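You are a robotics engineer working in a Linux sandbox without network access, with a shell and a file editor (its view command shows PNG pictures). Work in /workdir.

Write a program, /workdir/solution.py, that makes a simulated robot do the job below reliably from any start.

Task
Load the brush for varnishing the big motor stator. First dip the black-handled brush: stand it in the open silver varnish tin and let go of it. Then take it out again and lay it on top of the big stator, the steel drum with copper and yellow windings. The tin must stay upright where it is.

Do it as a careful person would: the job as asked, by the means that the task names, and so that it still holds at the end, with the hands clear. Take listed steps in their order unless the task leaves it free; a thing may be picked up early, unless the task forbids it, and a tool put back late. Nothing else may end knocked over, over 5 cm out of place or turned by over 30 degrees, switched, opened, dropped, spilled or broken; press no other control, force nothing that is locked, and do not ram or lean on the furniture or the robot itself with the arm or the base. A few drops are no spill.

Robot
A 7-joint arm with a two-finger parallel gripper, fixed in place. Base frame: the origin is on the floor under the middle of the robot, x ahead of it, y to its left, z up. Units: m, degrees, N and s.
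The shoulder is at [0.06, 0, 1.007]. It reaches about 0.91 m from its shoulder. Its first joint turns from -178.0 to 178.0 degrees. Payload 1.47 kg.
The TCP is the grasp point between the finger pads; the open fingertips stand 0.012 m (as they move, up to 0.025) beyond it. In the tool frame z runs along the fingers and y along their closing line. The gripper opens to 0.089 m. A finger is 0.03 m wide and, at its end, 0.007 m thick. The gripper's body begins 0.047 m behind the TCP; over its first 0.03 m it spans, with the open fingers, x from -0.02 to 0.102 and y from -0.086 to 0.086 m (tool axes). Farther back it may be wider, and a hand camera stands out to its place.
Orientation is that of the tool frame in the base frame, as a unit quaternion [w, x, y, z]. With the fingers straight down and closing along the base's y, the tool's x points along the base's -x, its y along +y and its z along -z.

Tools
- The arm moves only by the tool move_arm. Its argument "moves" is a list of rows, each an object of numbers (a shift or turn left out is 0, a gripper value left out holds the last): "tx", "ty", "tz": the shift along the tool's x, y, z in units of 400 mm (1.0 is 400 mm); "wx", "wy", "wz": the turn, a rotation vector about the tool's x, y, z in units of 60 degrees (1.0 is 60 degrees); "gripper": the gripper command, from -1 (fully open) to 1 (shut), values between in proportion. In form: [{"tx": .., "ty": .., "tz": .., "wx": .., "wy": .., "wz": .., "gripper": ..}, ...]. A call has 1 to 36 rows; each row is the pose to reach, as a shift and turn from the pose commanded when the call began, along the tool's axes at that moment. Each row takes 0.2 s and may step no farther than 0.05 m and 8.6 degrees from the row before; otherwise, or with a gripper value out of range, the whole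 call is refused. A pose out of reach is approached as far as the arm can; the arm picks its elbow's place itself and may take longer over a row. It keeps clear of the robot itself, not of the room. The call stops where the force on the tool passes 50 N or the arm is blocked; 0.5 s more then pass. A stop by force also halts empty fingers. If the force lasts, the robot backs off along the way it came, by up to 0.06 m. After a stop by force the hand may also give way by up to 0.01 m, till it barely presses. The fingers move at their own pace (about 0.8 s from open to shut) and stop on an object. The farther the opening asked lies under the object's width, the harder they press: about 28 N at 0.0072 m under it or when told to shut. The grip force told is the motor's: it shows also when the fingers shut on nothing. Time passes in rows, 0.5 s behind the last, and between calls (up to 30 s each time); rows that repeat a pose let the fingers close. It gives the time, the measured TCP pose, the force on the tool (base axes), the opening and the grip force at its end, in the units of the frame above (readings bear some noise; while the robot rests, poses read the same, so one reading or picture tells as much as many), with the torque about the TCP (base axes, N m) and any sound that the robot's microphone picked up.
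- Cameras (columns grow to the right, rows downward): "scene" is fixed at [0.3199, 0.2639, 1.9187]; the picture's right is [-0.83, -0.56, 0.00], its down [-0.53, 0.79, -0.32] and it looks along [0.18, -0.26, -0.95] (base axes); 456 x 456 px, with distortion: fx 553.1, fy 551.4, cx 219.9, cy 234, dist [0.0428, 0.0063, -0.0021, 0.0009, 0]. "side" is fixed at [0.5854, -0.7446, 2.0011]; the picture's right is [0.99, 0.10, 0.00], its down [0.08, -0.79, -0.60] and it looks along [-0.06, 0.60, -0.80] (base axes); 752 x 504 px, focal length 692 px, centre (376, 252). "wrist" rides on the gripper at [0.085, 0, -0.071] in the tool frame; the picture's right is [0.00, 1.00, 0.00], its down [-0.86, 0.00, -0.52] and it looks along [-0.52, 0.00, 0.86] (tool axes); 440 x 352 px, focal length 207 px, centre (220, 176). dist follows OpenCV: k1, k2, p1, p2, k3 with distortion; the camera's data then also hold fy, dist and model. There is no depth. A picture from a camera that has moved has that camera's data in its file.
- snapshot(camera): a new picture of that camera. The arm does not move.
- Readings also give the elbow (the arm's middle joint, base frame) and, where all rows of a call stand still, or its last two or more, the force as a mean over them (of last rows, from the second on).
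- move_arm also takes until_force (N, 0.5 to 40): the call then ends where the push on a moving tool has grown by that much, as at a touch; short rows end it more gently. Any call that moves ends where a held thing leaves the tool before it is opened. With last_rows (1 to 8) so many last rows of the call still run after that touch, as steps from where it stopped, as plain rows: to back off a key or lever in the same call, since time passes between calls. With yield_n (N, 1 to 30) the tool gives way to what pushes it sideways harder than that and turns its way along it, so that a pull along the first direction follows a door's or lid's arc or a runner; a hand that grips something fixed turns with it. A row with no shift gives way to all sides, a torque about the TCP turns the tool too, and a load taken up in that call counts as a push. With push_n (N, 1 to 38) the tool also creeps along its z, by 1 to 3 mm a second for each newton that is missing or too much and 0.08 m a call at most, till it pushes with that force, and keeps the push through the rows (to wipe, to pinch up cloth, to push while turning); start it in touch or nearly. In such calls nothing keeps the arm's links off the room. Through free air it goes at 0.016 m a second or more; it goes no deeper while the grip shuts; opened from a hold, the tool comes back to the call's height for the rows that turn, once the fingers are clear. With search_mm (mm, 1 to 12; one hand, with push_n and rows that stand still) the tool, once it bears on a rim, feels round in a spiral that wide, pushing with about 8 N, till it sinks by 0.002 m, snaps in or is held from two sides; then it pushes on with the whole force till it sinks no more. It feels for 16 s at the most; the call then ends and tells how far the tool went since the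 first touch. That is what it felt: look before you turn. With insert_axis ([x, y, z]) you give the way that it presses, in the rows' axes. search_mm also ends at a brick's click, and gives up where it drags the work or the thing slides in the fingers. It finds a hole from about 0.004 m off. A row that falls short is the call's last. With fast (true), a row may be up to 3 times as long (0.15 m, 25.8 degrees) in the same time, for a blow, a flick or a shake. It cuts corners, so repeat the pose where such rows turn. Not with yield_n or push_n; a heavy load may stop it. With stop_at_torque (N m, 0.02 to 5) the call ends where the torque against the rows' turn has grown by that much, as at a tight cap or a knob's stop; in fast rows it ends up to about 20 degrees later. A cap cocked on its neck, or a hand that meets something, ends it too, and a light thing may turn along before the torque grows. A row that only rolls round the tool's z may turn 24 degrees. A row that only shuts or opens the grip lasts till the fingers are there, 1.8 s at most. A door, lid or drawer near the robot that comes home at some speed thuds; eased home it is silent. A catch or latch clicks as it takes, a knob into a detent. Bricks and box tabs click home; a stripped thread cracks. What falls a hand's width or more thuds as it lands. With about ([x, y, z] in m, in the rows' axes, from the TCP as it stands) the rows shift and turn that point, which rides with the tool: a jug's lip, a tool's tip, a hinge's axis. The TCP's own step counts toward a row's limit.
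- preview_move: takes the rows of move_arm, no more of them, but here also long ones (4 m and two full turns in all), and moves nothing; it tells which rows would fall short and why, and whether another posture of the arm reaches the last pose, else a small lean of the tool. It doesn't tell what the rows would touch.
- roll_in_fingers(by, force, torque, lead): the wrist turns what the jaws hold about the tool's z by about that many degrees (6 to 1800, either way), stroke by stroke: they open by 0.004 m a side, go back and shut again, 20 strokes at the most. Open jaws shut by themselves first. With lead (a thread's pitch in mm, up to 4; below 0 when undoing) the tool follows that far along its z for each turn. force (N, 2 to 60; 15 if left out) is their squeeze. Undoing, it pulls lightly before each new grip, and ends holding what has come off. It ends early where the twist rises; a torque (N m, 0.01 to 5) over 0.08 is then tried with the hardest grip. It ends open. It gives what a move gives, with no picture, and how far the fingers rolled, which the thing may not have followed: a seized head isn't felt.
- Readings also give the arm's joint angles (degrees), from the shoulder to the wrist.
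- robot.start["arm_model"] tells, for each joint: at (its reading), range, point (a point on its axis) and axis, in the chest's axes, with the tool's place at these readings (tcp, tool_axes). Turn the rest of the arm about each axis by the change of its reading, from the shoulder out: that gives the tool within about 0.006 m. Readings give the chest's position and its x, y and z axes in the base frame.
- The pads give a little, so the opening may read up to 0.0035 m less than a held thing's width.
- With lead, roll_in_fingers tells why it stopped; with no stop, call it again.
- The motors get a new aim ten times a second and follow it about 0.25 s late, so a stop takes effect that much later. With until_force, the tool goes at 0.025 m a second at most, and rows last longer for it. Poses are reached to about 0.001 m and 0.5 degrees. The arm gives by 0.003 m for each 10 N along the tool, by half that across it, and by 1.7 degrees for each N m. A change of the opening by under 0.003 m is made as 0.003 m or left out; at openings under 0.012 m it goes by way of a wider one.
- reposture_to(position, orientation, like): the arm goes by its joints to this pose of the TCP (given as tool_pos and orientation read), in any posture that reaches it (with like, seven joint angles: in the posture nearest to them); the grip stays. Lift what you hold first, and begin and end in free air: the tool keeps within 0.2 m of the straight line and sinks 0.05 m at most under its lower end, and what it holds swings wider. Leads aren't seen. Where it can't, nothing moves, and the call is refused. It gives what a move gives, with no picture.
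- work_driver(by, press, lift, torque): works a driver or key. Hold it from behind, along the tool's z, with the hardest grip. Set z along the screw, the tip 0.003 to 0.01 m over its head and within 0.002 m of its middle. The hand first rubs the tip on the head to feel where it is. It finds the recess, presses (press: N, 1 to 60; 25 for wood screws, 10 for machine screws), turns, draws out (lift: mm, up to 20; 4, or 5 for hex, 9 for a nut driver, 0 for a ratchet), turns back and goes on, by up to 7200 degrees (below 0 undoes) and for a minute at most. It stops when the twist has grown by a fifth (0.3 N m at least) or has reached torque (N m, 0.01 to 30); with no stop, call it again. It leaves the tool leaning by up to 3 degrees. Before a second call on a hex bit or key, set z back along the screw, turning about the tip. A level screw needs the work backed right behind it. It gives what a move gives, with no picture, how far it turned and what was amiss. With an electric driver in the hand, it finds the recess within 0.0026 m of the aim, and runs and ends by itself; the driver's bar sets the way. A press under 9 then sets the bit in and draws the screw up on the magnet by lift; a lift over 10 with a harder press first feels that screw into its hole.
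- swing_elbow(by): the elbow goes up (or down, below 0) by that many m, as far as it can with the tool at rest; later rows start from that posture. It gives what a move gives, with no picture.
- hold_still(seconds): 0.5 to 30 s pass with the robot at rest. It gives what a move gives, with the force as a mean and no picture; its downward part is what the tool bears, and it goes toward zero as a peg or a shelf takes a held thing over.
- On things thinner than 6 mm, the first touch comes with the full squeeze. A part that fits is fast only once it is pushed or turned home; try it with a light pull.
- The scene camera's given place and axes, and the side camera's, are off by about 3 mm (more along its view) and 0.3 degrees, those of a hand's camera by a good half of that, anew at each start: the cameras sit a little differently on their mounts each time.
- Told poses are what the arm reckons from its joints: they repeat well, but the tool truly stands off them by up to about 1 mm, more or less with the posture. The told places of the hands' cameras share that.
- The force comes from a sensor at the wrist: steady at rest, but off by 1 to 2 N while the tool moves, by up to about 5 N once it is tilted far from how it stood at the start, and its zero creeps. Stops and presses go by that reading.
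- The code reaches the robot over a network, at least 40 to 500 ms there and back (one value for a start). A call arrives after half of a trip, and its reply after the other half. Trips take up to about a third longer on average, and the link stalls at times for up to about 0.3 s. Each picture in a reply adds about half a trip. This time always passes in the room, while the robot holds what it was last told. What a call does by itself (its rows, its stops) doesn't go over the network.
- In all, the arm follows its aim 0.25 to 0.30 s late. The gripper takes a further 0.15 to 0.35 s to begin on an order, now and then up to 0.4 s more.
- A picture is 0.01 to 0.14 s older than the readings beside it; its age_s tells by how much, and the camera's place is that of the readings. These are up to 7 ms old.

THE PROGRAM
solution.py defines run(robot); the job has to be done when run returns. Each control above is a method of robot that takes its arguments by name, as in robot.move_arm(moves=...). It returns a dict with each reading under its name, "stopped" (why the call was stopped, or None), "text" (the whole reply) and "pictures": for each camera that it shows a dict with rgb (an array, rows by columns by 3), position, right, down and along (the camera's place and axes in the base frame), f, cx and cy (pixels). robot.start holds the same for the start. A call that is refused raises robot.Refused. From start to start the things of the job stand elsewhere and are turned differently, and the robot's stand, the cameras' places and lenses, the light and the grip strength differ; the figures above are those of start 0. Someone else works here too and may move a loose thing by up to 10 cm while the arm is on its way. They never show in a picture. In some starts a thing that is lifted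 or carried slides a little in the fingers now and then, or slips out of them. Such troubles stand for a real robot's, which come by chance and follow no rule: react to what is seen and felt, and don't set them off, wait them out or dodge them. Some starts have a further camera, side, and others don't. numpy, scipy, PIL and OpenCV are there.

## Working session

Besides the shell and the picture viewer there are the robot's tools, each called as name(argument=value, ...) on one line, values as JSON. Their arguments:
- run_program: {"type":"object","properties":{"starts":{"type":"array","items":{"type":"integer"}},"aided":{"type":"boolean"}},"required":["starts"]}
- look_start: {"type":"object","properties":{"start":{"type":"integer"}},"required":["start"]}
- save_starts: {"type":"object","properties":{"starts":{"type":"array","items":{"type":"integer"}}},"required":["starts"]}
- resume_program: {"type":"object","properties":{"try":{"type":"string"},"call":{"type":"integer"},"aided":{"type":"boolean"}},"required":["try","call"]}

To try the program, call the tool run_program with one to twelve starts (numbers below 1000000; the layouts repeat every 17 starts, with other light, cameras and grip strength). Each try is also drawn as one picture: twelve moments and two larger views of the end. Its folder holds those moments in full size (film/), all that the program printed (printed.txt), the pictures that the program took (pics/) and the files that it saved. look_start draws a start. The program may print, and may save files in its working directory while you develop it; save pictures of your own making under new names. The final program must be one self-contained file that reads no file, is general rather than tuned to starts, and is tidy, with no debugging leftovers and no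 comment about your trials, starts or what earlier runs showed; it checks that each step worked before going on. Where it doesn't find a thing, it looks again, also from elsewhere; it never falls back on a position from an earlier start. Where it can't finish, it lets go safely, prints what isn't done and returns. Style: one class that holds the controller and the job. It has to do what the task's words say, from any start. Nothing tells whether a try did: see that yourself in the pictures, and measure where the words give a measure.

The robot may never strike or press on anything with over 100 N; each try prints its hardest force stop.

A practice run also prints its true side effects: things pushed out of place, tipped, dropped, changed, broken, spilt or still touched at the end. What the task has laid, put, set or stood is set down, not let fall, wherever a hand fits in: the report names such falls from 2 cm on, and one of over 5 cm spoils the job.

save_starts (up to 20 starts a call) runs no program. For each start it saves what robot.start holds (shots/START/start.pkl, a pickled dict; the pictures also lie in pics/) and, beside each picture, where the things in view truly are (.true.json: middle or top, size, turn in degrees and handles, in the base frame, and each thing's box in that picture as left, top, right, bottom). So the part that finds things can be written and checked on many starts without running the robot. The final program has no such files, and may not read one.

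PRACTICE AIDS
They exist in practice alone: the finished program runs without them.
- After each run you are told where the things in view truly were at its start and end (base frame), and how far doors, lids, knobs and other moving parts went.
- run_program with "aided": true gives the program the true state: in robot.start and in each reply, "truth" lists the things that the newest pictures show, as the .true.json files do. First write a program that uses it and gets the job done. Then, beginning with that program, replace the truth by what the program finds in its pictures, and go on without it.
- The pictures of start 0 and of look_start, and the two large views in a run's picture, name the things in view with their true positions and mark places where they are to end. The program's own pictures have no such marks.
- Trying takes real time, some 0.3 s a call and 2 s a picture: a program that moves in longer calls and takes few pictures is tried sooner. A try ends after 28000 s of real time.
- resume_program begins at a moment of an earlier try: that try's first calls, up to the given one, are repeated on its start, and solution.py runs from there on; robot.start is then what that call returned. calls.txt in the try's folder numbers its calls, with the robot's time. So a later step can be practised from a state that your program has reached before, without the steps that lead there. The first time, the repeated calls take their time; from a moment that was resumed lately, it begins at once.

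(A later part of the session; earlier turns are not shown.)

run_program(starts=[1000,2003,3017,40021,500033,777777,123456,98765], aided=true)

```text
start 1000: the program ran to its end; ended at 112 s after 69 calls; force stops 0; side effects: none; picture: runs/012_start1000/film.png
truly, at the start (base frame, m): varnish brush middle [0.519, -0.216, 0.856], turned -50.0 degrees; large motor stator middle [0.564, 0.009, 0.944], turned -38.0 degrees; varnish tin middle [0.388, 0.221, 0.915], turned 128.0 degrees; fibre slot drift middle [0.319, 0.334, 0.853], turned 2.0 degrees; wire lacing hook middle [0.27, 0.28, 0.855], turned -149.0 degrees; small screwdriver middle [0.206, 0.291, 0.86], turned -133.0 degrees; wooden tamping stick middle [0.2, 0.329, 0.861], turned -127.0 degrees
truly, at the end (base frame, m): varnish brush middle [0.559, 0.01, 1.04], turned 52.0 degrees; large motor stator middle [0.564, 0.009, 0.944], turned -38.0 degrees; varnish brush bristles middle [0.617, 0.084, 1.04], turned to 0.1 degrees (shut -40.0, open 40.0); cardboard sheet middle [0.585, 0.031, 0.852], turned -52.0 degrees; blue wire offcut middle [0.712, -0.094, 0.855], turned -169.0 degrees; blue wire offcut middle [0.695, -0.12, 0.853], turned 175.0 degrees; varnish tin middle [0.388, 0.221, 0.915], turned 128.0 degrees; blue wire offcut middle [0.703, -0.146, 0.851], turned 137.0 degrees; small red pliers handle middle [0.811, -0.099, 0.855], turned to 0.0 degrees (shut 0.0, open 32.0); steel pin punch middle [0.781, 0.202, 0.855], turned 38.0 degrees; small red pliers middle [0.825, -0.09, 0.855], turned 101.0 degrees
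truly, parts that move: varnish brush bristles turns from -40 (shut) to 40 (open) degrees: 0.2 at the start, -0.2 to 0.4 on the way, 0.1 at the end; small red pliers handle turns from 0 (shut) to 32 (open) degrees: 0 at the start, 0 to 0 on the way, 0 at the end; combination pliers handle turns from 0 (shut) to 32 (open) degrees: -0 at the start, -0 to -0 on the way, -0 at the end; lighter button slides from 0 (shut) to 4 (open) mm: -0 at the start, -0 to -0 on the way, -0 at the end; diagonal pliers handle turns from 0 (shut) to 32 (open) degrees: 0 at the start, 0 to 0 on the way, 0 at the end

start 2003: the program ran to its end; ended at 110 s after 71 calls; force stops 0; side effects: none; picture: runs/012_start2003/film.png
truly, at the start (base frame, m): varnish brush middle [0.519, -0.216, 0.856], turned -50.0 degrees; large motor stator middle [0.564, 0.009, 0.944], turned -38.0 degrees; varnish tin middle [0.388, 0.221, 0.915], turned 128.0 degrees; fibre slot drift middle [0.319, 0.334, 0.853], turned 2.0 degrees; wire lacing hook middle [0.27, 0.28, 0.855], turned -149.0 degrees; small screwdriver middle [0.206, 0.291, 0.86], turned -133.0 degrees; wooden tamping stick middle [0.2, 0.329, 0.861], turned -127.0 degrees; varnish tin lid middle [0.558, 0.432, 0.857], turned -45.0 degrees
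truly, at the end (base frame, m): varnish brush middle [0.555, -0.003, 1.04], turned 49.0 degrees; large motor stator middle [0.564, 0.009, 0.944], turned -38.0 degrees; varnish brush bristles middle [0.617, 0.067, 1.04], turned to 0.3 degrees (shut -40.0, open 40.0); cardboard sheet middle [0.585, 0.031, 0.852], turned -52.0 degrees; blue wire offcut middle [0.712, -0.094, 0.855], turned -169.0 degrees; blue wire offcut middle [0.695, -0.12, 0.853], turned 174.0 degrees; blue wire offcut middle [0.703, -0.146, 0.851], turned 137.0 degrees; varnish tin middle [0.388, 0.221, 0.915], turned 128.0 degrees; small red pliers handle middle [0.811, -0.099, 0.855], turned to 0.0 degrees (shut 0.0, open 32.0); small red pliers middle [0.825, -0.09, 0.855], turned 101.0 degrees; steel pin punch middle [0.781, 0.202, 0.855], turned 38.0 degrees
truly, parts that move: varnish brush bristles turns from -40 (shut) to 40 (open) degrees: 0.2 at the start, -2.6 to 0.3 on the way, 0.3 at the end; small red pliers handle turns from 0 (shut) to 32 (open) degrees: 0 at the start, 0 to 0 on the way, 0 at the end; combination pliers handle turns from 0 (shut) to 32 (open) degrees: -0 at the start, -0 to -0 on the way, -0 at the end; lighter button slides from 0 (shut) to 4 (open) mm: -0 at the start, -0 to -0 on the way, -0 at the end; diagonal pliers handle turns from 0 (shut) to 32 (open) degrees: 0 at the start, 0 to 0 on the way, 0 at the end

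start 3017: the program ran to its end; ended at 98 s after 72 calls; force stops 0; side effects: none; picture: runs/012_start3017/film.png
truly, at the start (base frame, m): varnish brush middle [0.689, -0.227, 0.856], turned 47.0 degrees; large motor stator middle [0.599, 0.044, 0.944], turned -38.0 degrees; varnish tin middle [0.421, 0.241, 0.915], turned -23.0 degrees; wire lacing hook middle [0.305, 0.315, 0.855], turned -149.0 degrees; wooden tamping stick middle [0.235, 0.365, 0.861], turned -127.0 degrees; small screwdriver middle [0.242, 0.327, 0.86], turned -133.0 degrees
truly, at the end (base frame, m): varnish brush middle [0.59, 0.035, 1.04], turned 55.0 degrees; large motor stator middle [0.599, 0.044, 0.944], turned -38.0 degrees; varnish brush bristles middle [0.643, 0.112, 1.04], turned to 0.3 degrees (shut -40.0, open 40.0); cardboard sheet middle [0.621, 0.066, 0.852], turned -52.0 degrees; blue wire offcut middle [0.747, -0.058, 0.855], turned -169.0 degrees; varnish tin middle [0.421, 0.241, 0.915], turned -23.0 degrees; blue wire offcut middle [0.739, -0.11, 0.851], turned 137.0 degrees; small red pliers handle middle [0.847, -0.064, 0.855], turned to 0.0 degrees (shut 0.0, open 32.0); small red pliers middle [0.86, -0.055, 0.855], turned 101.0 degrees; steel pin punch middle [0.816, 0.238, 0.855], turned 38.0 degrees
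truly, parts that move: varnish brush bristles turns from -40 (shut) to 40 (open) degrees: 0.2 at the start, -1.8 to 0.3 on the way, 0.3 at the end; small red pliers handle turns from 0 (shut) to 32 (open) degrees: 0 at the start, 0 to 0 on the way, 0 at the end; combination pliers handle turns from 0 (shut) to 32 (open) degrees: -0 at the start, -0 to -0 on the way, -0 at the end; small steel pliers handle turns from 0 (shut) to 32 (open) degrees: -0 at the start, -0 to -0 on the way, -0 at the end; lighter button slides from 0 (shut) to 4 (open) mm: -0 at the start, -0 to -0 on the way, -0 at the end; diagonal pliers handle turns from 0 (shut) to 32 (open) degrees: 0 at the start, 0 to 0 on the way, 0 at the end

start 40021: the program ran to its end; ended at 93 s after 70 calls; force stops 0; side effects: none; picture: runs/012_start40021/film.png
truly, at the start (base frame, m): varnish brush middle [0.651, -0.192, 0.856], turned 119.0 degrees; large motor stator middle [0.634, 0.079, 0.944], turned -38.0 degrees; varnish tin middle [0.332, 0.167, 0.915], turned 98.0 degrees; wire lacing hook middle [0.341, 0.351, 0.855], turned -149.0 degrees; small screwdriver middle [0.277, 0.362, 0.86], turned -133.0 degrees; wooden tamping stick middle [0.27, 0.4, 0.861], turned -127.0 degrees; fibre slot drift middle [0.39, 0.405, 0.853], turned 2.0 degrees; lighter button middle [0.22, 0.396, 0.855], slid to -0.0 (shut 0.0, open 0.004); gas lighter middle [0.241, 0.428, 0.855], turned -133.0 degrees
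truly, at the end (base frame, m): varnish brush middle [0.627, 0.064, 1.04], turned 58.0 degrees; large motor stator middle [0.634, 0.079, 0.944], turned -38.0 degrees; varnish brush bristles middle [0.676, 0.144, 1.04], turned to 0.3 degrees (shut -40.0, open 40.0); cardboard sheet middle [0.656, 0.102, 0.852], turned -52.0 degrees; blue wire offcut middle [0.782, -0.023, 0.855], turned -169.0 degrees; blue wire offcut middle [0.766, -0.049, 0.853], turned 174.0 degrees; blue wire offcut middle [0.774, -0.075, 0.851], turned 137.0 degrees; varnish tin middle [0.332, 0.167, 0.915], turned 98.0 degrees; small red pliers handle middle [0.882, -0.029, 0.855], turned to 0.0 degrees (shut 0.0, open 32.0); small red pliers middle [0.896, -0.019, 0.855], turned 101.0 degrees
truly, parts that move: lighter button slides from 0 (shut) to 4 (open) mm: -0 at the start, -0 to -0 on the way, -0 at the end; varnish brush bristles turns from -40 (shut) to 40 (open) degrees: 0.2 at the start, -0.8 to 0.3 on the way, 0.3 at the end; small red pliers handle turns from 0 (shut) to 32 (open) degrees: 0 at the start, 0 to 0 on the way, 0 at the end; combination pliers handle turns from 0 (shut) to 32 (open) degrees: -0 at the start, -0 to -0 on the way, -0 at the end; small steel pliers handle turns from 0 (shut) to 32 (open) degrees: -0 at the start, -0 to -0 on the way, -0 at the end; diagonal pliers handle turns from 0 (shut) to 32 (open) degrees: 0 at the start, 0 to 0 on the way, 0 at the end

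start 500033: the program ran to its end; ended at 86 s after 65 calls; force stops 0; side effects: none; picture: runs/012_start500033/film.png
truly, at the start (base frame, m): varnish brush middle [0.268, -0.56, 0.856], turned 82.0 degrees; large motor stator middle [0.454, -0.443, 0.944], turned -84.0 degrees; varnish brush bristles middle [0.281, -0.467, 0.856], turned to 0.2 degrees (shut -40.0, open 40.0)
truly, at the end (base frame, m): varnish brush middle [0.45, -0.45, 1.04], turned 0.0 degrees; large motor stator middle [0.454, -0.443, 0.944], turned -84.0 degrees; varnish brush bristles middle [0.544, -0.45, 1.04], turned to 0.2 degrees (shut -40.0, open 40.0); cardboard sheet middle [0.485, -0.442, 0.852], turned -97.0 degrees; varnish tin middle [0.506, -0.182, 0.915], turned -7.0 degrees; blue wire offcut middle [0.487, -0.62, 0.855], turned 146.0 degrees; blue wire offcut middle [0.457, -0.626, 0.853], turned 129.0 degrees; blue wire offcut middle [0.444, -0.651, 0.851], turned 92.0 degrees; small red pliers handle middle [0.553, -0.694, 0.855], turned to 0.0 degrees (shut 0.0, open 32.0)
truly, parts that move: varnish brush bristles turns from -40 (shut) to 40 (open) degrees: 0.2 at the start, -1.5 to 0.3 on the way, 0.2 at the end; combination pliers handle turns from 0 (shut) to 32 (open) degrees: -0 at the start, -0 to -0 on the way, -0 at the end; small red pliers handle turns from 0 (shut) to 32 (open) degrees: 0 at the start, 0 to 0 on the way, 0 at the end; lighter button slides from 0 (shut) to 4 (open) mm: -0 at the start, -0 to -0 on the way, -0 at the end

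start 777777: the program ran to its end; ended at 99 s after 77 calls; force stops 0; side effects: none; picture: runs/012_start777777/film.png
truly, at the start (base frame, m): varnish brush middle [0.554, -0.247, 0.856], turned -35.0 degrees; large motor stator middle [0.528, 0.044, 0.944], turned -38.0 degrees
truly, at the end (base frame, m): varnish brush middle [0.518, 0.04, 1.04], turned 58.0 degrees; large motor stator middle [0.528, 0.044, 0.944], turned -38.0 degrees; varnish brush bristles middle [0.568, 0.12, 1.04], turned to 0.3 degrees (shut -40.0, open 40.0); cardboard sheet middle [0.55, 0.066, 0.852], turned -52.0 degrees; blue wire offcut middle [0.676, -0.059, 0.855], turned -169.0 degrees; blue wire offcut middle [0.66, -0.085, 0.853], turned 175.0 degrees; blue wire offcut middle [0.668, -0.111, 0.851], turned 137.0 degrees; varnish tin middle [0.357, 0.279, 0.915], turned -55.0 degrees; small red pliers handle middle [0.776, -0.064, 0.855], turned to 0.0 degrees (shut 0.0, open 32.0); small red pliers middle [0.79, -0.055, 0.855], turned 101.0 degrees; steel pin punch middle [0.746, 0.237, 0.855], turned 38.0 degrees
truly, parts that move: varnish brush bristles turns from -40 (shut) to 40 (open) degrees: 0.2 at the start, -1.3 to 0.3 on the way, 0.3 at the end; combination pliers handle turns from 0 (shut) to 32 (open) degrees: -0 at the start, -0 to -0 on the way, -0 at the end; small red pliers handle turns from 0 (shut) to 32 (open) degrees: 0 at the start, 0 to 0 on the way, 0 at the end; small steel pliers handle turns from 0 (shut) to 32 (open) degrees: -0 at the start, -0 to -0 on the way, -0 at the end; lighter button slides from 0 (shut) to 4 (open) mm: -0 at the start, -0 to -0 on the way, -0 at the end; diagonal pliers handle turns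 from 0 (shut) to 32 (open) degrees: 0 at the start, 0 to 0 on the way, 0 at the end

start 123456: the program ran to its end; ended at 103 s after 73 calls; force stops 0; side effects: none; picture: runs/012_start123456/film.png
truly, at the start (base frame, m): varnish brush middle [0.606, -0.252, 0.856], turned 47.0 degrees; large motor stator middle [0.528, 0.044, 0.944], turned -38.0 degrees; varnish tin middle [0.284, 0.163, 0.915], turned 127.0 degrees; fibre slot drift middle [0.284, 0.369, 0.853], turned 2.0 degrees; small screwdriver middle [0.171, 0.327, 0.86], turned -133.0 degrees; wire lacing hook middle [0.235, 0.315, 0.855], turned -149.0 degrees; wooden tamping stick middle [0.165, 0.365, 0.861], turned -127.0 degrees; varnish tin lid middle [0.523, 0.467, 0.857], turned -45.0 degrees; lacing twine roll middle [0.212, 0.522, 0.877], turned -71.0 degrees; gas lighter middle [0.135, 0.392, 0.855], turned -133.0 degrees; wooden dowel middle [0.307, 0.576, 0.863], turned -15.0 degrees; spliced lead middle [0.658, 0.332, 0.853], turned -33.0 degrees; steel rule middle [0.327, 0.629, 0.851], turned -13.0 degrees
truly, at the end (base frame, m): varnish brush middle [0.525, 0.031, 1.04], turned 53.0 degrees; large motor stator middle [0.528, 0.044, 0.944], turned -38.0 degrees; varnish brush bristles middle [0.581, 0.106, 1.04], turned to 0.3 degrees (shut -40.0, open 40.0); cardboard sheet middle [0.55, 0.066, 0.852], turned -52.0 degrees; blue wire offcut middle [0.676, -0.059, 0.855], turned -169.0 degrees; blue wire offcut middle [0.66, -0.084, 0.853], turned 174.0 degrees; blue wire offcut middle [0.668, -0.111, 0.851], turned 137.0 degrees; varnish tin middle [0.284, 0.163, 0.915], turned 128.0 degrees; small red pliers handle middle [0.776, -0.064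, 0.855], turned to 0.0 degrees (shut 0.0, open 32.0); small red pliers middle [0.79, -0.055, 0.855], turned 101.0 degrees; steel pin punch middle [0.746, 0.237, 0.855], turned 38.0 degrees
truly, parts that move: small red pliers handle turns from 0 (shut) to 32 (open) degrees: 0 at the start, 0 to 0 on the way, 0 at the end; varnish brush bristles turns from -40 (shut) to 40 (open) degrees: 0.2 at the start, -1.2 to 0.3 on the way, 0.3 at the end; combination pliers handle turns from 0 (shut) to 32 (open) degrees: -0 at the start, -0 to -0 on the way, -0 at the end; small steel pliers handle turns from 0 (shut) to 32 (open) degrees: -0 at the start, -0 to -0 on the way, -0 at the end; diagonal pliers handle turns from 0 (shut) to 32 (open) degrees: 0 at the start, 0 to 0 on the way, 0 at the end; lighter button slides from 0 (shut) to 4 (open) mm: -0 at the start, -0 to -0 on the way, -0 at the end

start 98765: the program ran to its end; ended at 81 s after 65 calls; force stops 0; side effects: none; picture: runs/012_start98765/film.png
truly, at the start (base frame, m): varnish brush middle [0.268, -0.56, 0.856], turned 82.0 degrees; large motor stator middle [0.454, -0.443, 0.944], turned -84.0 degrees; varnish brush bristles middle [0.281, -0.467, 0.856], turned to 0.2 degrees (shut -40.0, open 40.0)
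truly, at the end (base frame, m): varnish brush middle [0.453, -0.443, 1.04], turned 2.0 degrees; large motor stator middle [0.454, -0.443, 0.944], turned -84.0 degrees; varnish brush bristles middle [0.547, -0.44, 1.04], turned to 0.1 degrees (shut -40.0, open 40.0); cardboard sheet middle [0.485, -0.442, 0.852], turned -97.0 degrees; varnish tin middle [0.506, -0.182, 0.915], turned -7.0 degrees; blue wire offcut middle [0.487, -0.62, 0.855], turned 146.0 degrees; blue wire offcut middle [0.457, -0.626, 0.853], turned 129.0 degrees; blue wire offcut middle [0.444, -0.651, 0.851], turned 92.0 degrees; small red pliers handle middle [0.553, -0.694, 0.855], turned to 0.0 degrees (shut 0.0, open 32.0)
truly, parts that move: varnish brush bristles turns from -40 (shut) to 40 (open) degrees: 0.2 at the start, -1 to 0.3 on the way, 0.1 at the end; combination pliers handle turns from 0 (shut) to 32 (open) degrees: -0 at the start, -0 to -0 on the way, -0 at the end; small red pliers handle turns from 0 (shut) to 32 (open) degrees: 0 at the start, 0 to 0 on the way, 0 at the end; lighter button slides from 0 (shut) to 4 (open) mm: -0 at the start, -0 to -0 on the way, -0 at the end
```

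```bash
cd /workdir/dev; python ls.py 012; grep -h find_standing ../runs/012*/log.txt
```

```text
012_start1000 t111.5 ez1.27 hold[-61   1  19]; hold[-61   0  15]; Done
012_start2003 t109.4 ez1.25 hold[-61   0  19]; hold[-60   1  17]; Done
012_start3017 t97.9 ez1.18 hold[-59   1  20]; hold[-60   0  17]; Done
012_start40021 t92.6 ez1.16 hold[-58   1  19]; hold[-57   0  18]; Done
012_start98765 t80.8 ez1.19 hold[-58  -1  20]; hold[-63   1  14]; Done
012_start123456 t102.8 ez1.23 hold[-58   0  19]; hold[-60   1  16]; Done
012_start500033 t85.2 ez1.14 hold[-59  -1  19]; hold[-58  -1  18]; Done
012_start777777 t98.9 ez1.26 hold[-59   1  19]; hold[-58   1  18]; Done
      find_standing: 0.68 [0.3949 0.2065 0.9618] [-0.1959  0.3906 -0.8995] [0.8023 0.5912 0.082 ]
      find_standing: 0.59 [0.2886 0.1466 0.9603] [-0.1527  0.4357 -0.8871] [ 0.9815 -0.0377 -0.1875]
      find_standing: 0.70 [0.3935 0.2058 0.9615] [-0.1688  0.4091 -0.8967] [ 0.9793  0.173  -0.1054]
      find_standing: 0.70 [0.4264 0.2274 0.9605] [-0.1771  0.4239 -0.8882] [0.7457 0.6468 0.16  ]
      find_standing: 0.76 [0.3344 0.1535 0.9601] [-0.1105  0.4523 -0.885 ] [0.9175 0.3888 0.0842]
      find_standing: 0.65 [ 0.4982 -0.1945  0.961 ] [ 0.2399  0.3823 -0.8924] [ 0.6229 -0.7657 -0.1606]
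      find_standing: 0.61 [0.3647 0.2668 0.9606] [-0.2726  0.3674 -0.8892] [0.5953 0.7905 0.1441]
      find_standing: 0.68 [ 0.4957 -0.1984  0.9645] [ 0.2057  0.3263 -0.9226] [ 0.7211 -0.688  -0.0825]
```

run_program(starts=[100,101,102,103,104,105,106,107,108])

```text
start 100: the program ran to its end; ended at 115 s after 72 calls; force stops 0; side effects: none; picture: runs/013_start100/film.png
truly, at the start (base frame, m): varnish brush middle [0.611, -0.296, 0.856], turned 127.0 degrees; large motor stator middle [0.599, -0.027, 0.944], turned -38.0 degrees
truly, at the end (base frame, m): varnish brush middle [0.601, -0.029, 1.04], turned 46.0 degrees; large motor stator middle [0.599, -0.027, 0.944], turned -38.0 degrees; varnish brush bristles middle [0.667, 0.038, 1.041], turned to -0.1 degrees (shut -40.0, open 40.0); cardboard sheet middle [0.621, -0.005, 0.852], turned -52.0 degrees; blue wire offcut middle [0.747, -0.129, 0.855], turned -169.0 degrees; blue wire offcut middle [0.739, -0.181, 0.851], turned 137.0 degrees; varnish tin middle [0.495, 0.276, 0.915], turned -44.0 degrees; small red pliers handle middle [0.847, -0.135, 0.855], turned to 0.0 degrees (shut 0.0, open 32.0); small red pliers middle [0.86, -0.125, 0.855], turned 101.0 degrees; steel pin punch middle [0.816, 0.167, 0.855], turned 38.0 degrees; wooden stirring stick middle [0.865, 0.121, 0.854], turned 28.0 degrees
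truly, parts that move: varnish brush bristles turns from -40 (shut) to 40 (open) degrees: 0.2 at the start, -1.5 to 0.3 on the way, -0.1 at the end; combination pliers handle turns from 0 (shut) to 32 (open) degrees: -0 at the start, -0 to -0 on the way, -0 at the end; small red pliers handle turns from 0 (shut) to 32 (open) degrees: 0 at the start, 0 to 0 on the way, 0 at the end; small steel pliers handle turns from 0 (shut) to 32 (open) degrees: -0 at the start, -0 to -0 on the way, -0 at the end; lighter button slides from 0 (shut) to 4 (open) mm: -0 at the start, -0 to -0 on the way, -0 at the end

start 101: the program ran to its end; ended at 85 s after 69 calls; force stops 0; side effects: none; picture: runs/013_start101/film.png
truly, at the start (base frame, m): varnish brush middle [0.659, -0.211, 0.856], turned 39.0 degrees; varnish tin top [0.366, 0.183, 0.854], turned 103.0 degrees; large motor stator middle [0.599, 0.044, 0.944], turned -38.0 degrees; varnish tin middle [0.366, 0.183, 0.915], turned 103.0 degrees
truly, at the end (base frame, m): varnish brush middle [0.586, 0.05, 1.04], turned 60.0 degrees; large motor stator middle [0.599, 0.044, 0.944], turned -38.0 degrees; varnish brush bristles middle [0.633, 0.131, 1.04], turned to -0.1 degrees (shut -40.0, open 40.0); cardboard sheet middle [0.621, 0.066, 0.852], turned -52.0 degrees; blue wire offcut middle [0.747, -0.058, 0.855], turned -169.0 degrees; blue wire offcut middle [0.731, -0.084, 0.853], turned 175.0 degrees; varnish tin middle [0.366, 0.183, 0.915], turned 103.0 degrees; blue wire offcut middle [0.739, -0.11, 0.851], turned 137.0 degrees; small red pliers handle middle [0.847, -0.064, 0.855], turned to 0.0 degrees (shut 0.0, open 32.0); small red pliers middle [0.86, -0.055, 0.855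], turned 101.0 degrees; steel pin punch middle [0.816, 0.238, 0.855], turned 38.0 degrees
truly, parts that move: varnish brush bristles turns from -40 (shut) to 40 (open) degrees: 0.2 at the start, -1.6 to 0.3 on the way, -0.1 at the end; combination pliers handle turns from 0 (shut) to 32 (open) degrees: -0 at the start, -0 to -0 on the way, -0 at the end; small red pliers handle turns from 0 (shut) to 32 (open) degrees: 0 at the start, 0 to 0 on the way, 0 at the end; diagonal pliers handle turns from 0 (shut) to 32 (open) degrees: 0 at the start, 0 to 0 on the way, 0 at the end; lighter button slides from 0 (shut) to 4 (open) mm: -0 at the start, -0 to -0 on the way, -0 at the end

start 102: the program ran to its end; ended at 114 s after 69 calls; force stops 0; side effects: none; picture: runs/013_start102/film.png
truly, at the start (base frame, m): varnish brush middle [0.61, -0.207, 0.856], turned -7.0 degrees; large motor stator middle [0.564, 0.079, 0.944], turned -38.0 degrees
truly, at the end (base frame, m): varnish brush middle [0.552, 0.075, 1.04], turned 59.0 degrees; large motor stator middle [0.564, 0.079, 0.944], turned -38.0 degrees; varnish brush bristles middle [0.599, 0.156, 1.04], turned to 0.3 degrees (shut -40.0, open 40.0); cardboard sheet middle [0.585, 0.102, 0.852], turned -52.0 degrees; blue wire offcut middle [0.712, -0.023, 0.855], turned -169.0 degrees; blue wire offcut middle [0.695, -0.049, 0.853], turned 175.0 degrees; blue wire offcut middle [0.703, -0.075, 0.851], turned 137.0 degrees; varnish tin middle [0.277, 0.187, 0.915], turned -113.0 degrees; small red pliers handle middle [0.811, -0.029, 0.855], turned to 0.0 degrees (shut 0.0, open 32.0); small red pliers middle [0.825, -0.019, 0.855], turned 101.0 degrees; steel pin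 punch middle [0.781, 0.273, 0.855], turned 38.0 degrees
truly, parts that move: varnish brush bristles turns from -40 (shut) to 40 (open) degrees: 0.2 at the start, -1.3 to 0.3 on the way, 0.3 at the end; combination pliers handle turns from 0 (shut) to 32 (open) degrees: -0 at the start, -0 to -0 on the way, -0 at the end; small red pliers handle turns from 0 (shut) to 32 (open) degrees: 0 at the start, 0 to 0 on the way, 0 at the end; diagonal pliers handle turns from 0 (shut) to 32 (open) degrees: 0 at the start, 0 to 0 on the way, 0 at the end; lighter button slides from 0 (shut) to 4 (open) mm: -0 at the start, -0 to -0 on the way, -0 at the end

start 103: the program ran to its end; ended at 91 s after 69 calls; force stops 0; side effects: none; picture: runs/013_start103/film.png
truly, at the start (base frame, m): varnish brush middle [0.668, -0.244, 0.856], turned 23.0 degrees; large motor stator middle [0.599, 0.044, 0.944], turned -38.0 degrees
truly, at the end (base frame, m): varnish brush middle [0.597, 0.042, 1.04], turned 54.0 degrees; large motor stator middle [0.599, 0.044, 0.944], turned -38.0 degrees; varnish brush bristles middle [0.652, 0.118, 1.04], turned to 0.2 degrees (shut -40.0, open 40.0); cardboard sheet middle [0.621, 0.066, 0.852], turned -52.0 degrees; blue wire offcut middle [0.747, -0.058, 0.855], turned -169.0 degrees; blue wire offcut middle [0.731, -0.084, 0.853], turned 174.0 degrees; blue wire offcut middle [0.739, -0.11, 0.851], turned 137.0 degrees; varnish tin middle [0.314, 0.149, 0.915], turned -120.0 degrees; small red pliers handle middle [0.847, -0.064, 0.855], turned to 0.0 degrees (shut 0.0, open 32.0); small red pliers middle [0.86, -0.055, 0.855], turned 101.0 degrees; steel pin punch middle [0.816, 0.238, 0.855],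 turned 38.0 degrees; wooden stirring stick middle [0.865, 0.192, 0.854], turned 28.0 degrees
truly, parts that move: varnish brush bristles turns from -40 (shut) to 40 (open) degrees: 0.2 at the start, -1 to 0.3 on the way, 0.2 at the end; combination pliers handle turns from 0 (shut) to 32 (open) degrees: -0 at the start, -0 to -0 on the way, -0 at the end; small red pliers handle turns from 0 (shut) to 32 (open) degrees: 0 at the start, 0 to 0 on the way, 0 at the end; small steel pliers handle turns from 0 (shut) to 32 (open) degrees: -0 at the start, -0 to -0 on the way, -0 at the end; diagonal pliers handle turns from 0 (shut) to 32 (open) degrees: 0 at the start, 0 to 0 on the way, 0 at the end; lighter button slides from 0 (shut) to 4 (open) mm: -0 at the start, -0 to -0 on the way, -0 at the end

start 104: the program ran to its end; ended at 124 s after 72 calls; force stops 0; side effects: none; picture: runs/013_start104/film.png
truly, at the start (base frame, m): varnish brush middle [0.606, -0.252, 0.856], turned 47.0 degrees; large motor stator middle [0.528, 0.044, 0.944], turned -38.0 degrees; varnish tin middle [0.284, 0.163, 0.915], turned 128.0 degrees; fibre slot drift middle [0.284, 0.369, 0.853], turned 2.0 degrees; wire lacing hook middle [0.235, 0.315, 0.855], turned -149.0 degrees; small screwdriver middle [0.171, 0.327, 0.86], turned -133.0 degrees; cardboard sheet middle [0.55, 0.066, 0.852], turned -52.0 degrees
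truly, at the end (base frame, m): varnish brush middle [0.523, 0.044, 1.04], turned 55.0 degrees; large motor stator middle [0.528, 0.044, 0.944], turned -38.0 degrees; varnish brush bristles middle [0.578, 0.12, 1.04], turned to 0.2 degrees (shut -40.0, open 40.0); cardboard sheet middle [0.55, 0.066, 0.852], turned -52.0 degrees; blue wire offcut middle [0.676, -0.058, 0.855], turned -169.0 degrees; blue wire offcut middle [0.66, -0.084, 0.853], turned 174.0 degrees; varnish tin middle [0.284, 0.163, 0.915], turned 128.0 degrees; blue wire offcut middle [0.668, -0.11, 0.851], turned 137.0 degrees; small red pliers handle middle [0.776, -0.064, 0.855], turned to 0.0 degrees (shut 0.0, open 32.0); steel pin punch middle [0.746, 0.238, 0.855], turned 38.0 degrees; small red pliers middle [0.79, -0.055, 0.855], turned 101.0 degrees
truly, parts that move: small red pliers handle turns from 0 (shut) to 32 (open) degrees: 0 at the start, 0 to 0 on the way, 0 at the end; varnish brush bristles turns from -40 (shut) to 40 (open) degrees: 0.2 at the start, -1.4 to 0.3 on the way, 0.2 at the end; combination pliers handle turns from 0 (shut) to 32 (open) degrees: -0 at the start, -0 to -0 on the way, -0 at the end; small steel pliers handle turns from 0 (shut) to 32 (open) degrees: -0 at the start, -0 to -0 on the way, -0 at the end; diagonal pliers handle turns from 0 (shut) to 32 (open) degrees: 0 at the start, 0 to 0 on the way, 0 at the end; lighter button slides from 0 (shut) to 4 (open) mm: -0 at the start, -0 to -0 on the way, -0 at the end

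start 105: the program ran to its end; ended at 101 s after 70 calls; force stops 0; side effects: none; picture: runs/013_start105/film.png
truly, at the start (base frame, m): varnish brush middle [0.651, -0.192, 0.856], turned 119.0 degrees; varnish tin top [0.332, 0.167, 0.854], turned 98.0 degrees; large motor stator middle [0.634, 0.079, 0.944], turned -38.0 degrees
truly, at the end (base frame, m): varnish brush middle [0.63, 0.075, 1.04], turned 60.0 degrees; large motor stator middle [0.634, 0.08, 0.944], turned -38.0 degrees; varnish brush bristles middle [0.677, 0.157, 1.04], turned to 0.2 degrees (shut -40.0, open 40.0); cardboard sheet middle [0.656, 0.102, 0.852], turned -52.0 degrees; blue wire offcut middle [0.782, -0.023, 0.855], turned -169.0 degrees; blue wire offcut middle [0.766, -0.049, 0.853], turned 174.0 degrees; blue wire offcut middle [0.774, -0.075, 0.851], turned 137.0 degrees; varnish tin middle [0.332, 0.167, 0.915], turned 98.0 degrees; small red pliers handle middle [0.882, -0.029, 0.855], turned to 0.0 degrees (shut 0.0, open 32.0); small red pliers middle [0.896, -0.019, 0.855], turned 101.0 degrees
truly, parts that move: varnish brush bristles turns from -40 (shut) to 40 (open) degrees: 0.2 at the start, -1.3 to 0.3 on the way, 0.2 at the end; combination pliers handle turns from 0 (shut) to 32 (open) degrees: -0 at the start, -0 to -0 on the way, -0 at the end; small red pliers handle turns from 0 (shut) to 32 (open) degrees: 0 at the start, 0 to 0 on the way, 0 at the end; small steel pliers handle turns from 0 (shut) to 32 (open) degrees: -0 at the start, -0 to -0 on the way, -0 at the end; diagonal pliers handle turns from 0 (shut) to 32 (open) degrees: 0 at the start, 0 to 0 on the way, 0 at the end; lighter button slides from 0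 (shut) to 4 (open) mm: -0 at the start, -0 to -0 on the way, -0 at the end

start 106: the program ran to its end; ended at 457 s after 273 calls; force stops 2, the hardest at 59 N; side effects: varnish brush was dropped, not set down; varnish brush was let fall 21 cm into its place; picture: runs/013_start106/film.png
truly, at the start (base frame, m): varnish brush middle [0.678, 0.319, 0.856], turned -176.0 degrees; large motor stator middle [0.442, 0.504, 0.944], turned 7.0 degrees; varnish brush bristles middle [0.585, 0.313, 0.856], turned to 0.2 degrees (shut -40.0, open 40.0); varnish tin middle [0.171, 0.337, 0.915], turned 91.0 degrees
truly, at the end (base frame, m): varnish brush middle [0.103, 0.396, 0.856], turned -159.0 degrees; large motor stator middle [0.442, 0.504, 0.944], turned 7.0 degrees; varnish tin middle [0.169, 0.364, 0.915], turned 99.0 degrees; varnish brush bristles middle [0.016, 0.362, 0.857], turned to -0.0 degrees (shut -40.0, open 40.0); wire lacing hook middle [0.043, 0.489, 0.855], turned -104.0 degrees; small screwdriver middle [-0.01, 0.451, 0.858], turned -90.0 degrees; wooden tamping stick middle [-0.039, 0.475, 0.861], turned -91.0 degrees; fibre slot drift middle [0.04, 0.562, 0.853], turned 47.0 degrees; gas lighter middle [-0.082, 0.473, 0.855], turned -88.0 degrees; cardboard sheet middle [0.442, 0.535, 0.852], turned -7.0 degrees; diagonal pliers middle [-0.18, 0.396, 0.857], turned 106.0 degrees
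truly, parts that move: varnish brush bristles turns from -40 (shut) to 40 (open) degrees: 0.2 at the start, -0.3 to 0.2 on the way, -0 at the end; combination pliers handle turns from 0 (shut) to 32 (open) degrees: -0 at the start, -0 to -0 on the way, -0 at the end; small red pliers handle turns from 0 (shut) to 32 (open) degrees: 0 at the start, 0 to 0 on the way, 0 at the end; small steel pliers handle turns from 0 (shut) to 32 (open) degrees: -0 at the start, -0 to -0 on the way, -0 at the end; diagonal pliers handle turns from 0 (shut) to 32 (open) degrees: 0 at the start, 0 to 0 on the way, 0 at the end; lighter button slides from 0 (shut) to 4 (open) mm: -0 at the start, -0 to -0 on the way, -0 at the end

start 107: the program ran to its end; ended at 94 s after 75 calls; force stops 0; side effects: none; picture: runs/013_start107/film.png
truly, at the start (base frame, m): varnish brush middle [0.743, -0.252, 0.856], turned 44.0 degrees; large motor stator middle [0.67, 0.044, 0.944], turned -38.0 degrees; varnish tin middle [0.397, 0.146, 0.915], turned -49.0 degrees; wire lacing hook middle [0.376, 0.315, 0.855], turned -149.0 degrees; wooden tamping stick middle [0.306, 0.365, 0.861], turned -127.0 degrees
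truly, at the end (base frame, m): varnish brush middle [0.664, 0.04, 1.04], turned 55.0 degrees; large motor stator middle [0.67, 0.044, 0.944], turned -38.0 degrees; varnish brush bristles middle [0.717, 0.117, 1.04], turned to 0.2 degrees (shut -40.0, open 40.0); cardboard sheet middle [0.691, 0.066, 0.852], turned -52.0 degrees; varnish tin middle [0.397, 0.146, 0.915], turned -49.0 degrees; blue wire offcut middle [0.818, -0.058, 0.855], turned -169.0 degrees; blue wire offcut middle [0.801, -0.084, 0.853], turned 175.0 degrees; blue wire offcut middle [0.81, -0.11, 0.851], turned 137.0 degrees
truly, parts that move: varnish brush bristles turns from -40 (shut) to 40 (open) degrees: 0.2 at the start, 0 to 0.3 on the way, 0.2 at the end; small red pliers handle turns from 0 (shut) to 32 (open) degrees: 0 at the start, 0 to 0 on the way, 0 at the end; combination pliers handle turns from 0 (shut) to 32 (open) degrees: -0 at the start, -0 to -0 on the way, -0 at the end; small steel pliers handle turns from 0 (shut) to 32 (open) degrees: -0 at the start, -0 to -0 on the way, -0 at the end; diagonal pliers handle turns from 0 (shut) to 32 (open) degrees: 0 at the start, 0 to 0 on the way, 0 at the end; lighter button slides from 0 (shut) to 4 (open) mm: -0 at the start, -0 to -0 on the way, -0 at the end

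start 108: the program ran to its end; ended at 94 s after 69 calls; force stops 0; side effects: none; picture: runs/013_start108/film.png
truly, at the start (base frame, m): varnish brush middle [0.555, -0.227, 0.856], turned -58.0 degrees; large motor stator middle [0.564, 0.009, 0.944], turned -38.0 degrees; varnish tin middle [0.418, 0.248, 0.915], turned -59.0 degrees; cardboard sheet middle [0.585, 0.031, 0.852], turned -52.0 degrees; wire lacing hook middle [0.27, 0.28, 0.855], turned -149.0 degrees; fibre slot drift middle [0.319, 0.334, 0.853], turned 2.0 degrees; small screwdriver middle [0.206, 0.291, 0.86], turned -133.0 degrees
truly, at the end (base frame, m): varnish brush middle [0.56, -0.003, 1.04], turned 49.0 degrees; large motor stator middle [0.564, 0.009, 0.944], turned -38.0 degrees; varnish brush bristles middle [0.622, 0.067, 1.04], turned to 0.2 degrees (shut -40.0, open 40.0); cardboard sheet middle [0.585, 0.031, 0.852], turned -52.0 degrees; blue wire offcut middle [0.712, -0.094, 0.855], turned -169.0 degrees; blue wire offcut middle [0.695, -0.12, 0.853], turned 175.0 degrees; blue wire offcut middle [0.703, -0.146, 0.851], turned 137.0 degrees; varnish tin middle [0.418, 0.248, 0.915], turned -59.0 degrees; small red pliers handle middle [0.811, -0.099, 0.855], turned to 0.0 degrees (shut 0.0, open 32.0); small red pliers middle [0.825, -0.09, 0.855], turned 101.0 degrees; steel pin punch middle [0.781, 0.202, 0.855], turned 38.0 degrees
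truly, parts that move: varnish brush bristles turns from -40 (shut) to 40 (open) degrees: 0.2 at the start, -1 to 0.3 on the way, 0.2 at the end; small red pliers handle turns from 0 (shut) to 32 (open) degrees: 0 at the start, 0 to 0 on the way, 0 at the end; combination pliers handle turns from 0 (shut) to 32 (open) degrees: -0 at the start, -0 to -0 on the way, -0 at the end; lighter button slides from 0 (shut) to 4 (open) mm: -0 at the start, -0 to -0 on the way, -0 at the end
```

```bash
cd /workdir/dev; python ls.py 013; head -90 ../runs/013_start106/log.txt | cut -c1-220
```

```text
013_start100 t114.7 ez1.14 Done
013_start101 t84.7 ez1.23 Done
013_start102 t113.7 ez1.25 Done
013_start103 t90.7 ez1.22 Done
013_start104 t123.4 ez1.23 Done
013_start105 t100.8 ez1.18 Done
013_start106 t456.6 ez1.11 #25 STOP stopped in row 5: the held thing left the tool; the commanded pos; Trying again: the brush slipped out of the fingers; #42 STOP stopped in row 5: the force on the tool passed its limit at 58 N ; Trying again: stopped in row 5: the force on the tool ; Trying again: the brush is not where it was seen; Trying again: the brush is not where it was seen; Trying again: the brush is not where it was seen; Trying again: the brush is not where it was seen; Trying again: the brush is not where it was seen; #223 STOP stopped in row 1: the force on the tool passed its limit at 59 N ; Trying again: stopped in row 1: the force on the tool ; Trying again: the brush is not where it was seen; Trying again: the brush is not where it was seen; Trying again: the brush is not where it was seen; Trying again: the brush is not where it was seen; Not done
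013_start107 t94.1 ez1.11 Done
013_start108 t93.2 ez1.25 Done
0  start t 0.0 p [0.41  0.094 1.174] tilt 0 w 0.0889 ez 1.26 j7 -137
      find_round: stator_score [0.44  0.498 1.034] 0.90
      find_round: tin_score [0.1717 0.3327 0.98  ] 0.63
      find_lying: 0.49 [0.681 0.314 0.856] -176 ; 0.14 [0.45  0.728 0.856] -99
      find_lying: 0.16 [0.525 0.59  1.04 ] -158 ; 0.15 [0.495 0.591 1.04 ] -154
      find_lying: 0.05 [0.159 0.305 0.986] 28 ; 0.04 [0.146 0.298 0.986] -138
4 fetch_brush/pick_up/travel swing t 5.8 p [0.41  0.094 1.174] tilt 0 w 0.0889 ez 1.30 j7 -159 {'out of reach, approached as far as the arm can': 'row 1'}
5 fetch_brush/pick_up/travel move_ t 8.3 p [0.499 0.138 1.133] tilt 4 w 0.0422 ez 1.30 j7 -117
6 fetch_brush/pick_up/travel move_ t 10.8 p [0.596 0.198 1.086] tilt 8 w 0.0422 ez 1.28 j7 -67
7 fetch_brush/pick_up/travel move_ t 13.4 p [0.688 0.266 1.084] tilt 13 w 0.0422 ez 1.21 j7 -16
8 fetch_brush/pick_up/travel move_ t 15.9 p [0.746 0.318 1.009] tilt 21 w 0.0422 ez 1.16 j7 19
9 fetch_brush/pick_up/travel move_ t 16.8 p [0.746 0.318 1.009] tilt 21 w 0.0422 ez 1.16 j7 18
      find_lying: 0.58 [0.681 0.319 0.856] -176 ; 0.21 [0.689 0.32  0.856] -176
11 fetch_brush/pick_up move_ t 19.5 p [0.744 0.324 0.924] tilt 17 w 0.0422 ez 1.14 j7 19
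      find_lying: 0.38 [0.683 0.319 0.856] -176 ; 0.06 [0.703 0.321 0.856] 4
13 fetch_brush/pick_up move_ t 21.1 p [0.747 0.323 0.896] tilt 15 w 0.0422 ez 1.12 j7 19
14 fetch_brush/pick_up/feel move_ t 23.0 p [0.747 0.325 0.877] tilt 15 w 0.0422 ez 1.11 j7 18 STOP stopped in row 3: the force on the tool changed by as much as was asked; the commanded pose now lies on the row's line, a
15 fetch_brush/pick_up move_ t 24.3 p [0.748 0.322 0.878] tilt 15 w 0.0422 ez 1.11 j7 18
16 fetch_brush/pick_up move_ t 27.2 p [0.748 0.322 0.878] tilt 15 w 0.0182 ez 1.11 j7 18
17 fetch_brush/pick_up move_ t 28.7 p [0.748 0.322 0.908] tilt 16 w 0.011 ez 1.12 j7 18 est [-69.   0.   5.] -14.9
      find_held: [-18.8  24.2] 42.7 gain 6.4
19 stand_in_tin/travel move_ t 31.8 p [0.67  0.363 1.103] tilt 21 w 0.0091 ez 1.21 j7 28 est [-69.   0.   5.] -14.9
      find_held: [-23.   23.6] 41.1 gain -5.1
21 stand_in_tin/travel move_ t 34.7 p [0.441 0.414 1.09 ] tilt 8 w 0.0084 ez 1.28 j7 58 est [-69.   0.   5.] -14.9
      find_held: [-17.7  14.8] -2.0 gain 0.2
23 stand_in_tin/travel move_ t 37.6 p [0.242 0.374 1.09 ] tilt 3 w 0.0084 ez 1.30 j7 92 est [-69.   0.   5.] -14.9
      find_held: [-12.2  14. ] 41.4 gain -1.0
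25 stand_in_tin/travel move_ t 39.8 p [0.172 0.334 1.111] tilt 0 w 0.0 ez 1.30 j7 104 est [-69.   0.   5.] -14.9 STOP stopped in row 5: the held thing left the tool; the commanded pose is now the measured one
PRINT Trying again: the brush slipped out of the fingers
26 fetch_brush/look_into_tin/travel move_ t 42.7 p [0.121 0.429 1.11 ] tilt 35 w 0.0422 ez 1.29 j7 125
27 fetch_brush/look_into_tin/travel move_ t 43.7 p [0.122 0.428 1.11 ] tilt 35 w 0.0422 ez 1.29 j7 125
      find_round: tin_score [0.1712 0.3379 0.98  ] 0.66
29 fetch_brush/look_into_tin/travel move_ t 45.9 p [0.063 0.327 1.11 ] tilt 35 w 0.0422 ez 1.30 j7 131
30 fetch_brush/look_into_tin/travel move_ t 46.9 p [0.063 0.328 1.11 ] tilt 35 w 0.0422 ez 1.30 j7 131
      find_round: tin_score [0.1702 0.3364 0.98  ] 0.61
      find_standing: 0.29 [0.1517 0.325  0.9704] [ 0.0425  0.2248 -0.9735] [ 0.2023 -0.9561 -0.2119]
      find_lying: 0.29 [0.108 0.379 0.856] -174 ; 0.20 [0.08  0.375 0.856] 7
      find_lying: 0.16 [0.525 0.59  1.04 ] -158 ; 0.15 [0.493 0.591 1.04 ] -153
      find_lying: 0.29 [0.124 0.346 0.986] -174 ; 0.14 [0.152 0.336 0.986] -5
      find_lying: 0.17 [0.448 0.733 0.856] -100 ; 0.14 [0.631 0.596 0.856] -152
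      find_lying: 0.19 [0.51  0.601 1.04 ] -104 ; 0.18 [0.477 0.59  1.04 ] -161
      find_lying: 0.06 [0.155 0.354 0.986] -71 ; 0.06 [0.166 0.365 0.986] -122
34 fetch_brush/views/travel move_ t 54.8 p [0.091 0.371 1.244] tilt 4 w 0.0422 ez 1.30 j7 130
35 fetch_brush/views/travel move_ t 55.9 p [0.094 0.376 1.261] tilt 0 w 0.0422 ez 1.30 j7 130
36 fetch_brush/views/travel move_ t 56.9 p [0.094 0.376 1.261] tilt 0 w 0.0422 ez 1.30 j7 130
      find_lying: 0.33 [0.109 0.382 0.856] -173 ; 0.17 [0.101 0.382 0.856] -173
      find_lying: 0.03 [0.335 0.501 1.04 ] -61 ; 0.03 [0.333 0.479 1.04 ] -20
      find_lying: 0.15 [0.132 0.366 0.986] -170 ; 0.09 [0.102 0.361 0.986] 13
38 fetch_brush/pick_up/travel move_ t 60.5 p [0.145 0.385 1.092] tilt 7 w 0.0422 ez 1.30 j7 86
39 fetch_brush/pick_up/travel move_ t 62.5 p [0.167 0.386 1.007] tilt 9 w 0.0426 ez 1.30 j7 70
40 fetch_brush/pick_up/travel move_ t 63.4 p [0.167 0.386 1.007] tilt 9 w 0.0426 ez 1.30 j7 70
      find_lying: 0.46 [0.108 0.384 0.856] -173 ; 0.23 [0.101 0.383 0.856] -172
      find_lying: 0.12 [0.191 0.302 0.986] -141 ; 0.05 [0.218 0.382 0.986] 52
42 fetch_brush/pick_up move_ t 66.0 p [0.166 0.401 0.965] tilt 17 w 0.0574 ez 1.30 j7 73 STOP stopped in row 5: the force on the tool passed its limit at 58 N (the readings are from after the stop); the commanded pose is
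PRINT Trying again: stopped in row 5: the force on the tool passed its limit at 58 N (the readings are from after the stop); the commanded pose is now the measured one
43 fetch_brush/look_into_tin/travel move_ t 68.5 p [0.146 0.414 1.098] tilt 22 w 0.0414 ez 1.30 j7 96 {'stops so far': '1, the hardest at 58 N'}
44 fetch_brush/look_into_tin/travel move_ t 70.6 p [0.119 0.432 1.11 ] tilt 35 w 0.0414 ez 1.29 j7 124 {'stops so far': '1, the hardest at 58 N'}
45 fetch_brush/look_into_tin/travel move_ t 71.5 p [0.119 0.432 1.11 ] tilt 35 w 0.0414 ez 1.29 j7 125 {'stops so far': '1, the hardest at 58 N'}
      find_round: tin_score [0.171  0.3381 0.98  ] 0.63
47 fetch_brush/look_into_tin/travel move_ t 74.0 p [0.063 0.327 1.109] tilt 35 w 0.0414 ez 1.31 j7 134 {'stops so far': '1, the hardest at 58 N'}
48 fetch_brush/look_into_tin/travel move_ t 74.9 p [0.064 0.328 1.11 ] tilt 35 w 0.0414 ez 1.31 j7 133 {'stops so far': '1, the hardest at 58 N'}
      find_round: tin_score [0.1698 0.3365 0.98  ] 0.60
      find_standing: 0.21 [0.1471 0.3407 0.9718] [ 0.1567 -0.0615 -0.9857] [-0.4236 -0.9058 -0.0108]
      find_lying: 0.26 [0.107 0.381 0.856] -171 ; 0.17 [0.081 0.376 0.856] 8
      find_lying: 0.16 [0.525 0.59  1.04 ] -158 ; 0.15 [0.358 0.512 1.04 ] -54
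      find_lying: 0.26 [0.125 0.347 0.986] -173 ; 0.14 [0.151 0.336 0.986] -5
      find_lying: 0.17 [0.448 0.733 0.856] -100 ; 0.14 [0.631 0.596 0.856] -152
      find_lying: 0.21 [0.478 0.588 1.04 ] -163 ; 0.19 [0.517 0.592 1.04 ] -153
      find_lying: 0.11 [0.177 0.387 0.986] 65 ; 0.07 [0.14  0.357 0.986] -70
52 fetch_brush/views/travel move_ t 82.7 p [0.097 0.373 1.114] tilt 7 w 0.0414 ez 1.30 j7 134 {'stops so far': '1, the hardest at 58 N'}
53 fetch_brush/views/travel move_ t 84.0 p [0.108 0.384 1.114] tilt 0 w 0.0414 ez 1.30 j7 133 {'stops so far': '1, the hardest at 58 N'}
54 fetch_brush/views/travel move_ t 84.9 p [0.108 0.384 1.114] tilt 0 w 0.0414 ez 1.30 j7 134 {'stops so far': '1, the hardest at 58 N'}
      find_lying: 0.29 [0.108 0.384 0.856] -172 ; 0.13 [0.076 0.383 0.856] -1
      find_lying: 
      find_lying: 0.09 [0.148 0.363 0.986] -167 ; 0.07 [0.118 0.285 0.986] 16
      find_lying: 0.23 [0.107 0.381 0.856] -170 ; 0.14 [0.386 0.617 0.856] 86
      find_lying: 0.16 [0.525 0.59  1.04 ] -158 ; 0.15 [0.494 0.59  1.04 ] -151
      find_lying: 0.23 [0.124 0.346 0.986] -174 ; 0.11 [0.176 0.35  0.986] -92
      find_lying: 0.17 [0.448 0.733 0.856] -100 ; 0.14 [0.63  0.597 0.856] -152
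      find_lying: 0.20 [0.48  0.589 1.04 ] -162 ; 0.18 [0.51  0.601 1.04 ] -104
      find_lying: 0.09 [0.192 0.37  0.986] -177 ; 0.08 [0.125 0.303 0.986] -98
58 fetch_brush/views/travel move_ t 93.1 p [0.305 0.336 1.154] tilt 0 w 0.0414 ez 1.30 j7 134 {'stops so far': '1, the hardest at 58 N'}
59 fetch_brush/views/travel move_ t 95.6 p [0.476 0.162 1.203] tilt 0 w 0.0414 ez 1.30 j7 130 {'stops so far': '1, the hardest at 58 N'}
60 fetch_brush/views/travel move_ t 96.8 p [0.488 0.137 1.207] tilt 0 w 0.0414 ez 1.30 j7 129 {'stops so far': '1, the hardest at 58 N'}
61 fetch_brush/views/travel move_ t 97.7 p [0.489 0.136 1.207] tilt 0 w 0.0414 ez 1.30 j7 129 {'stops so far': '1, the hardest at 58 N'}
      find_lying: 0.14 [0.194 0.185 0.856] 154 ; 0.13 [0.178 0.277 0.856] 2
      find_lying: 0.09 [0.556 0.439 1.04 ] -102 ; 0.06 [0.36  0.433 1.04 ] -84
      find_lying: 0.05 [0.196 0.4   0.986] -84 ; 0.04 [0.212 0.29  0.986] 111
      find_lying: 0.30 [0.107 0.38  0.856] -171 ; 0.13 [0.45  0.729 0.856] -99
      find_lying: 0.17 [0.525 0.59  1.04 ] -158 ; 0.15 [0.493 0.59  1.04 ] -151
```

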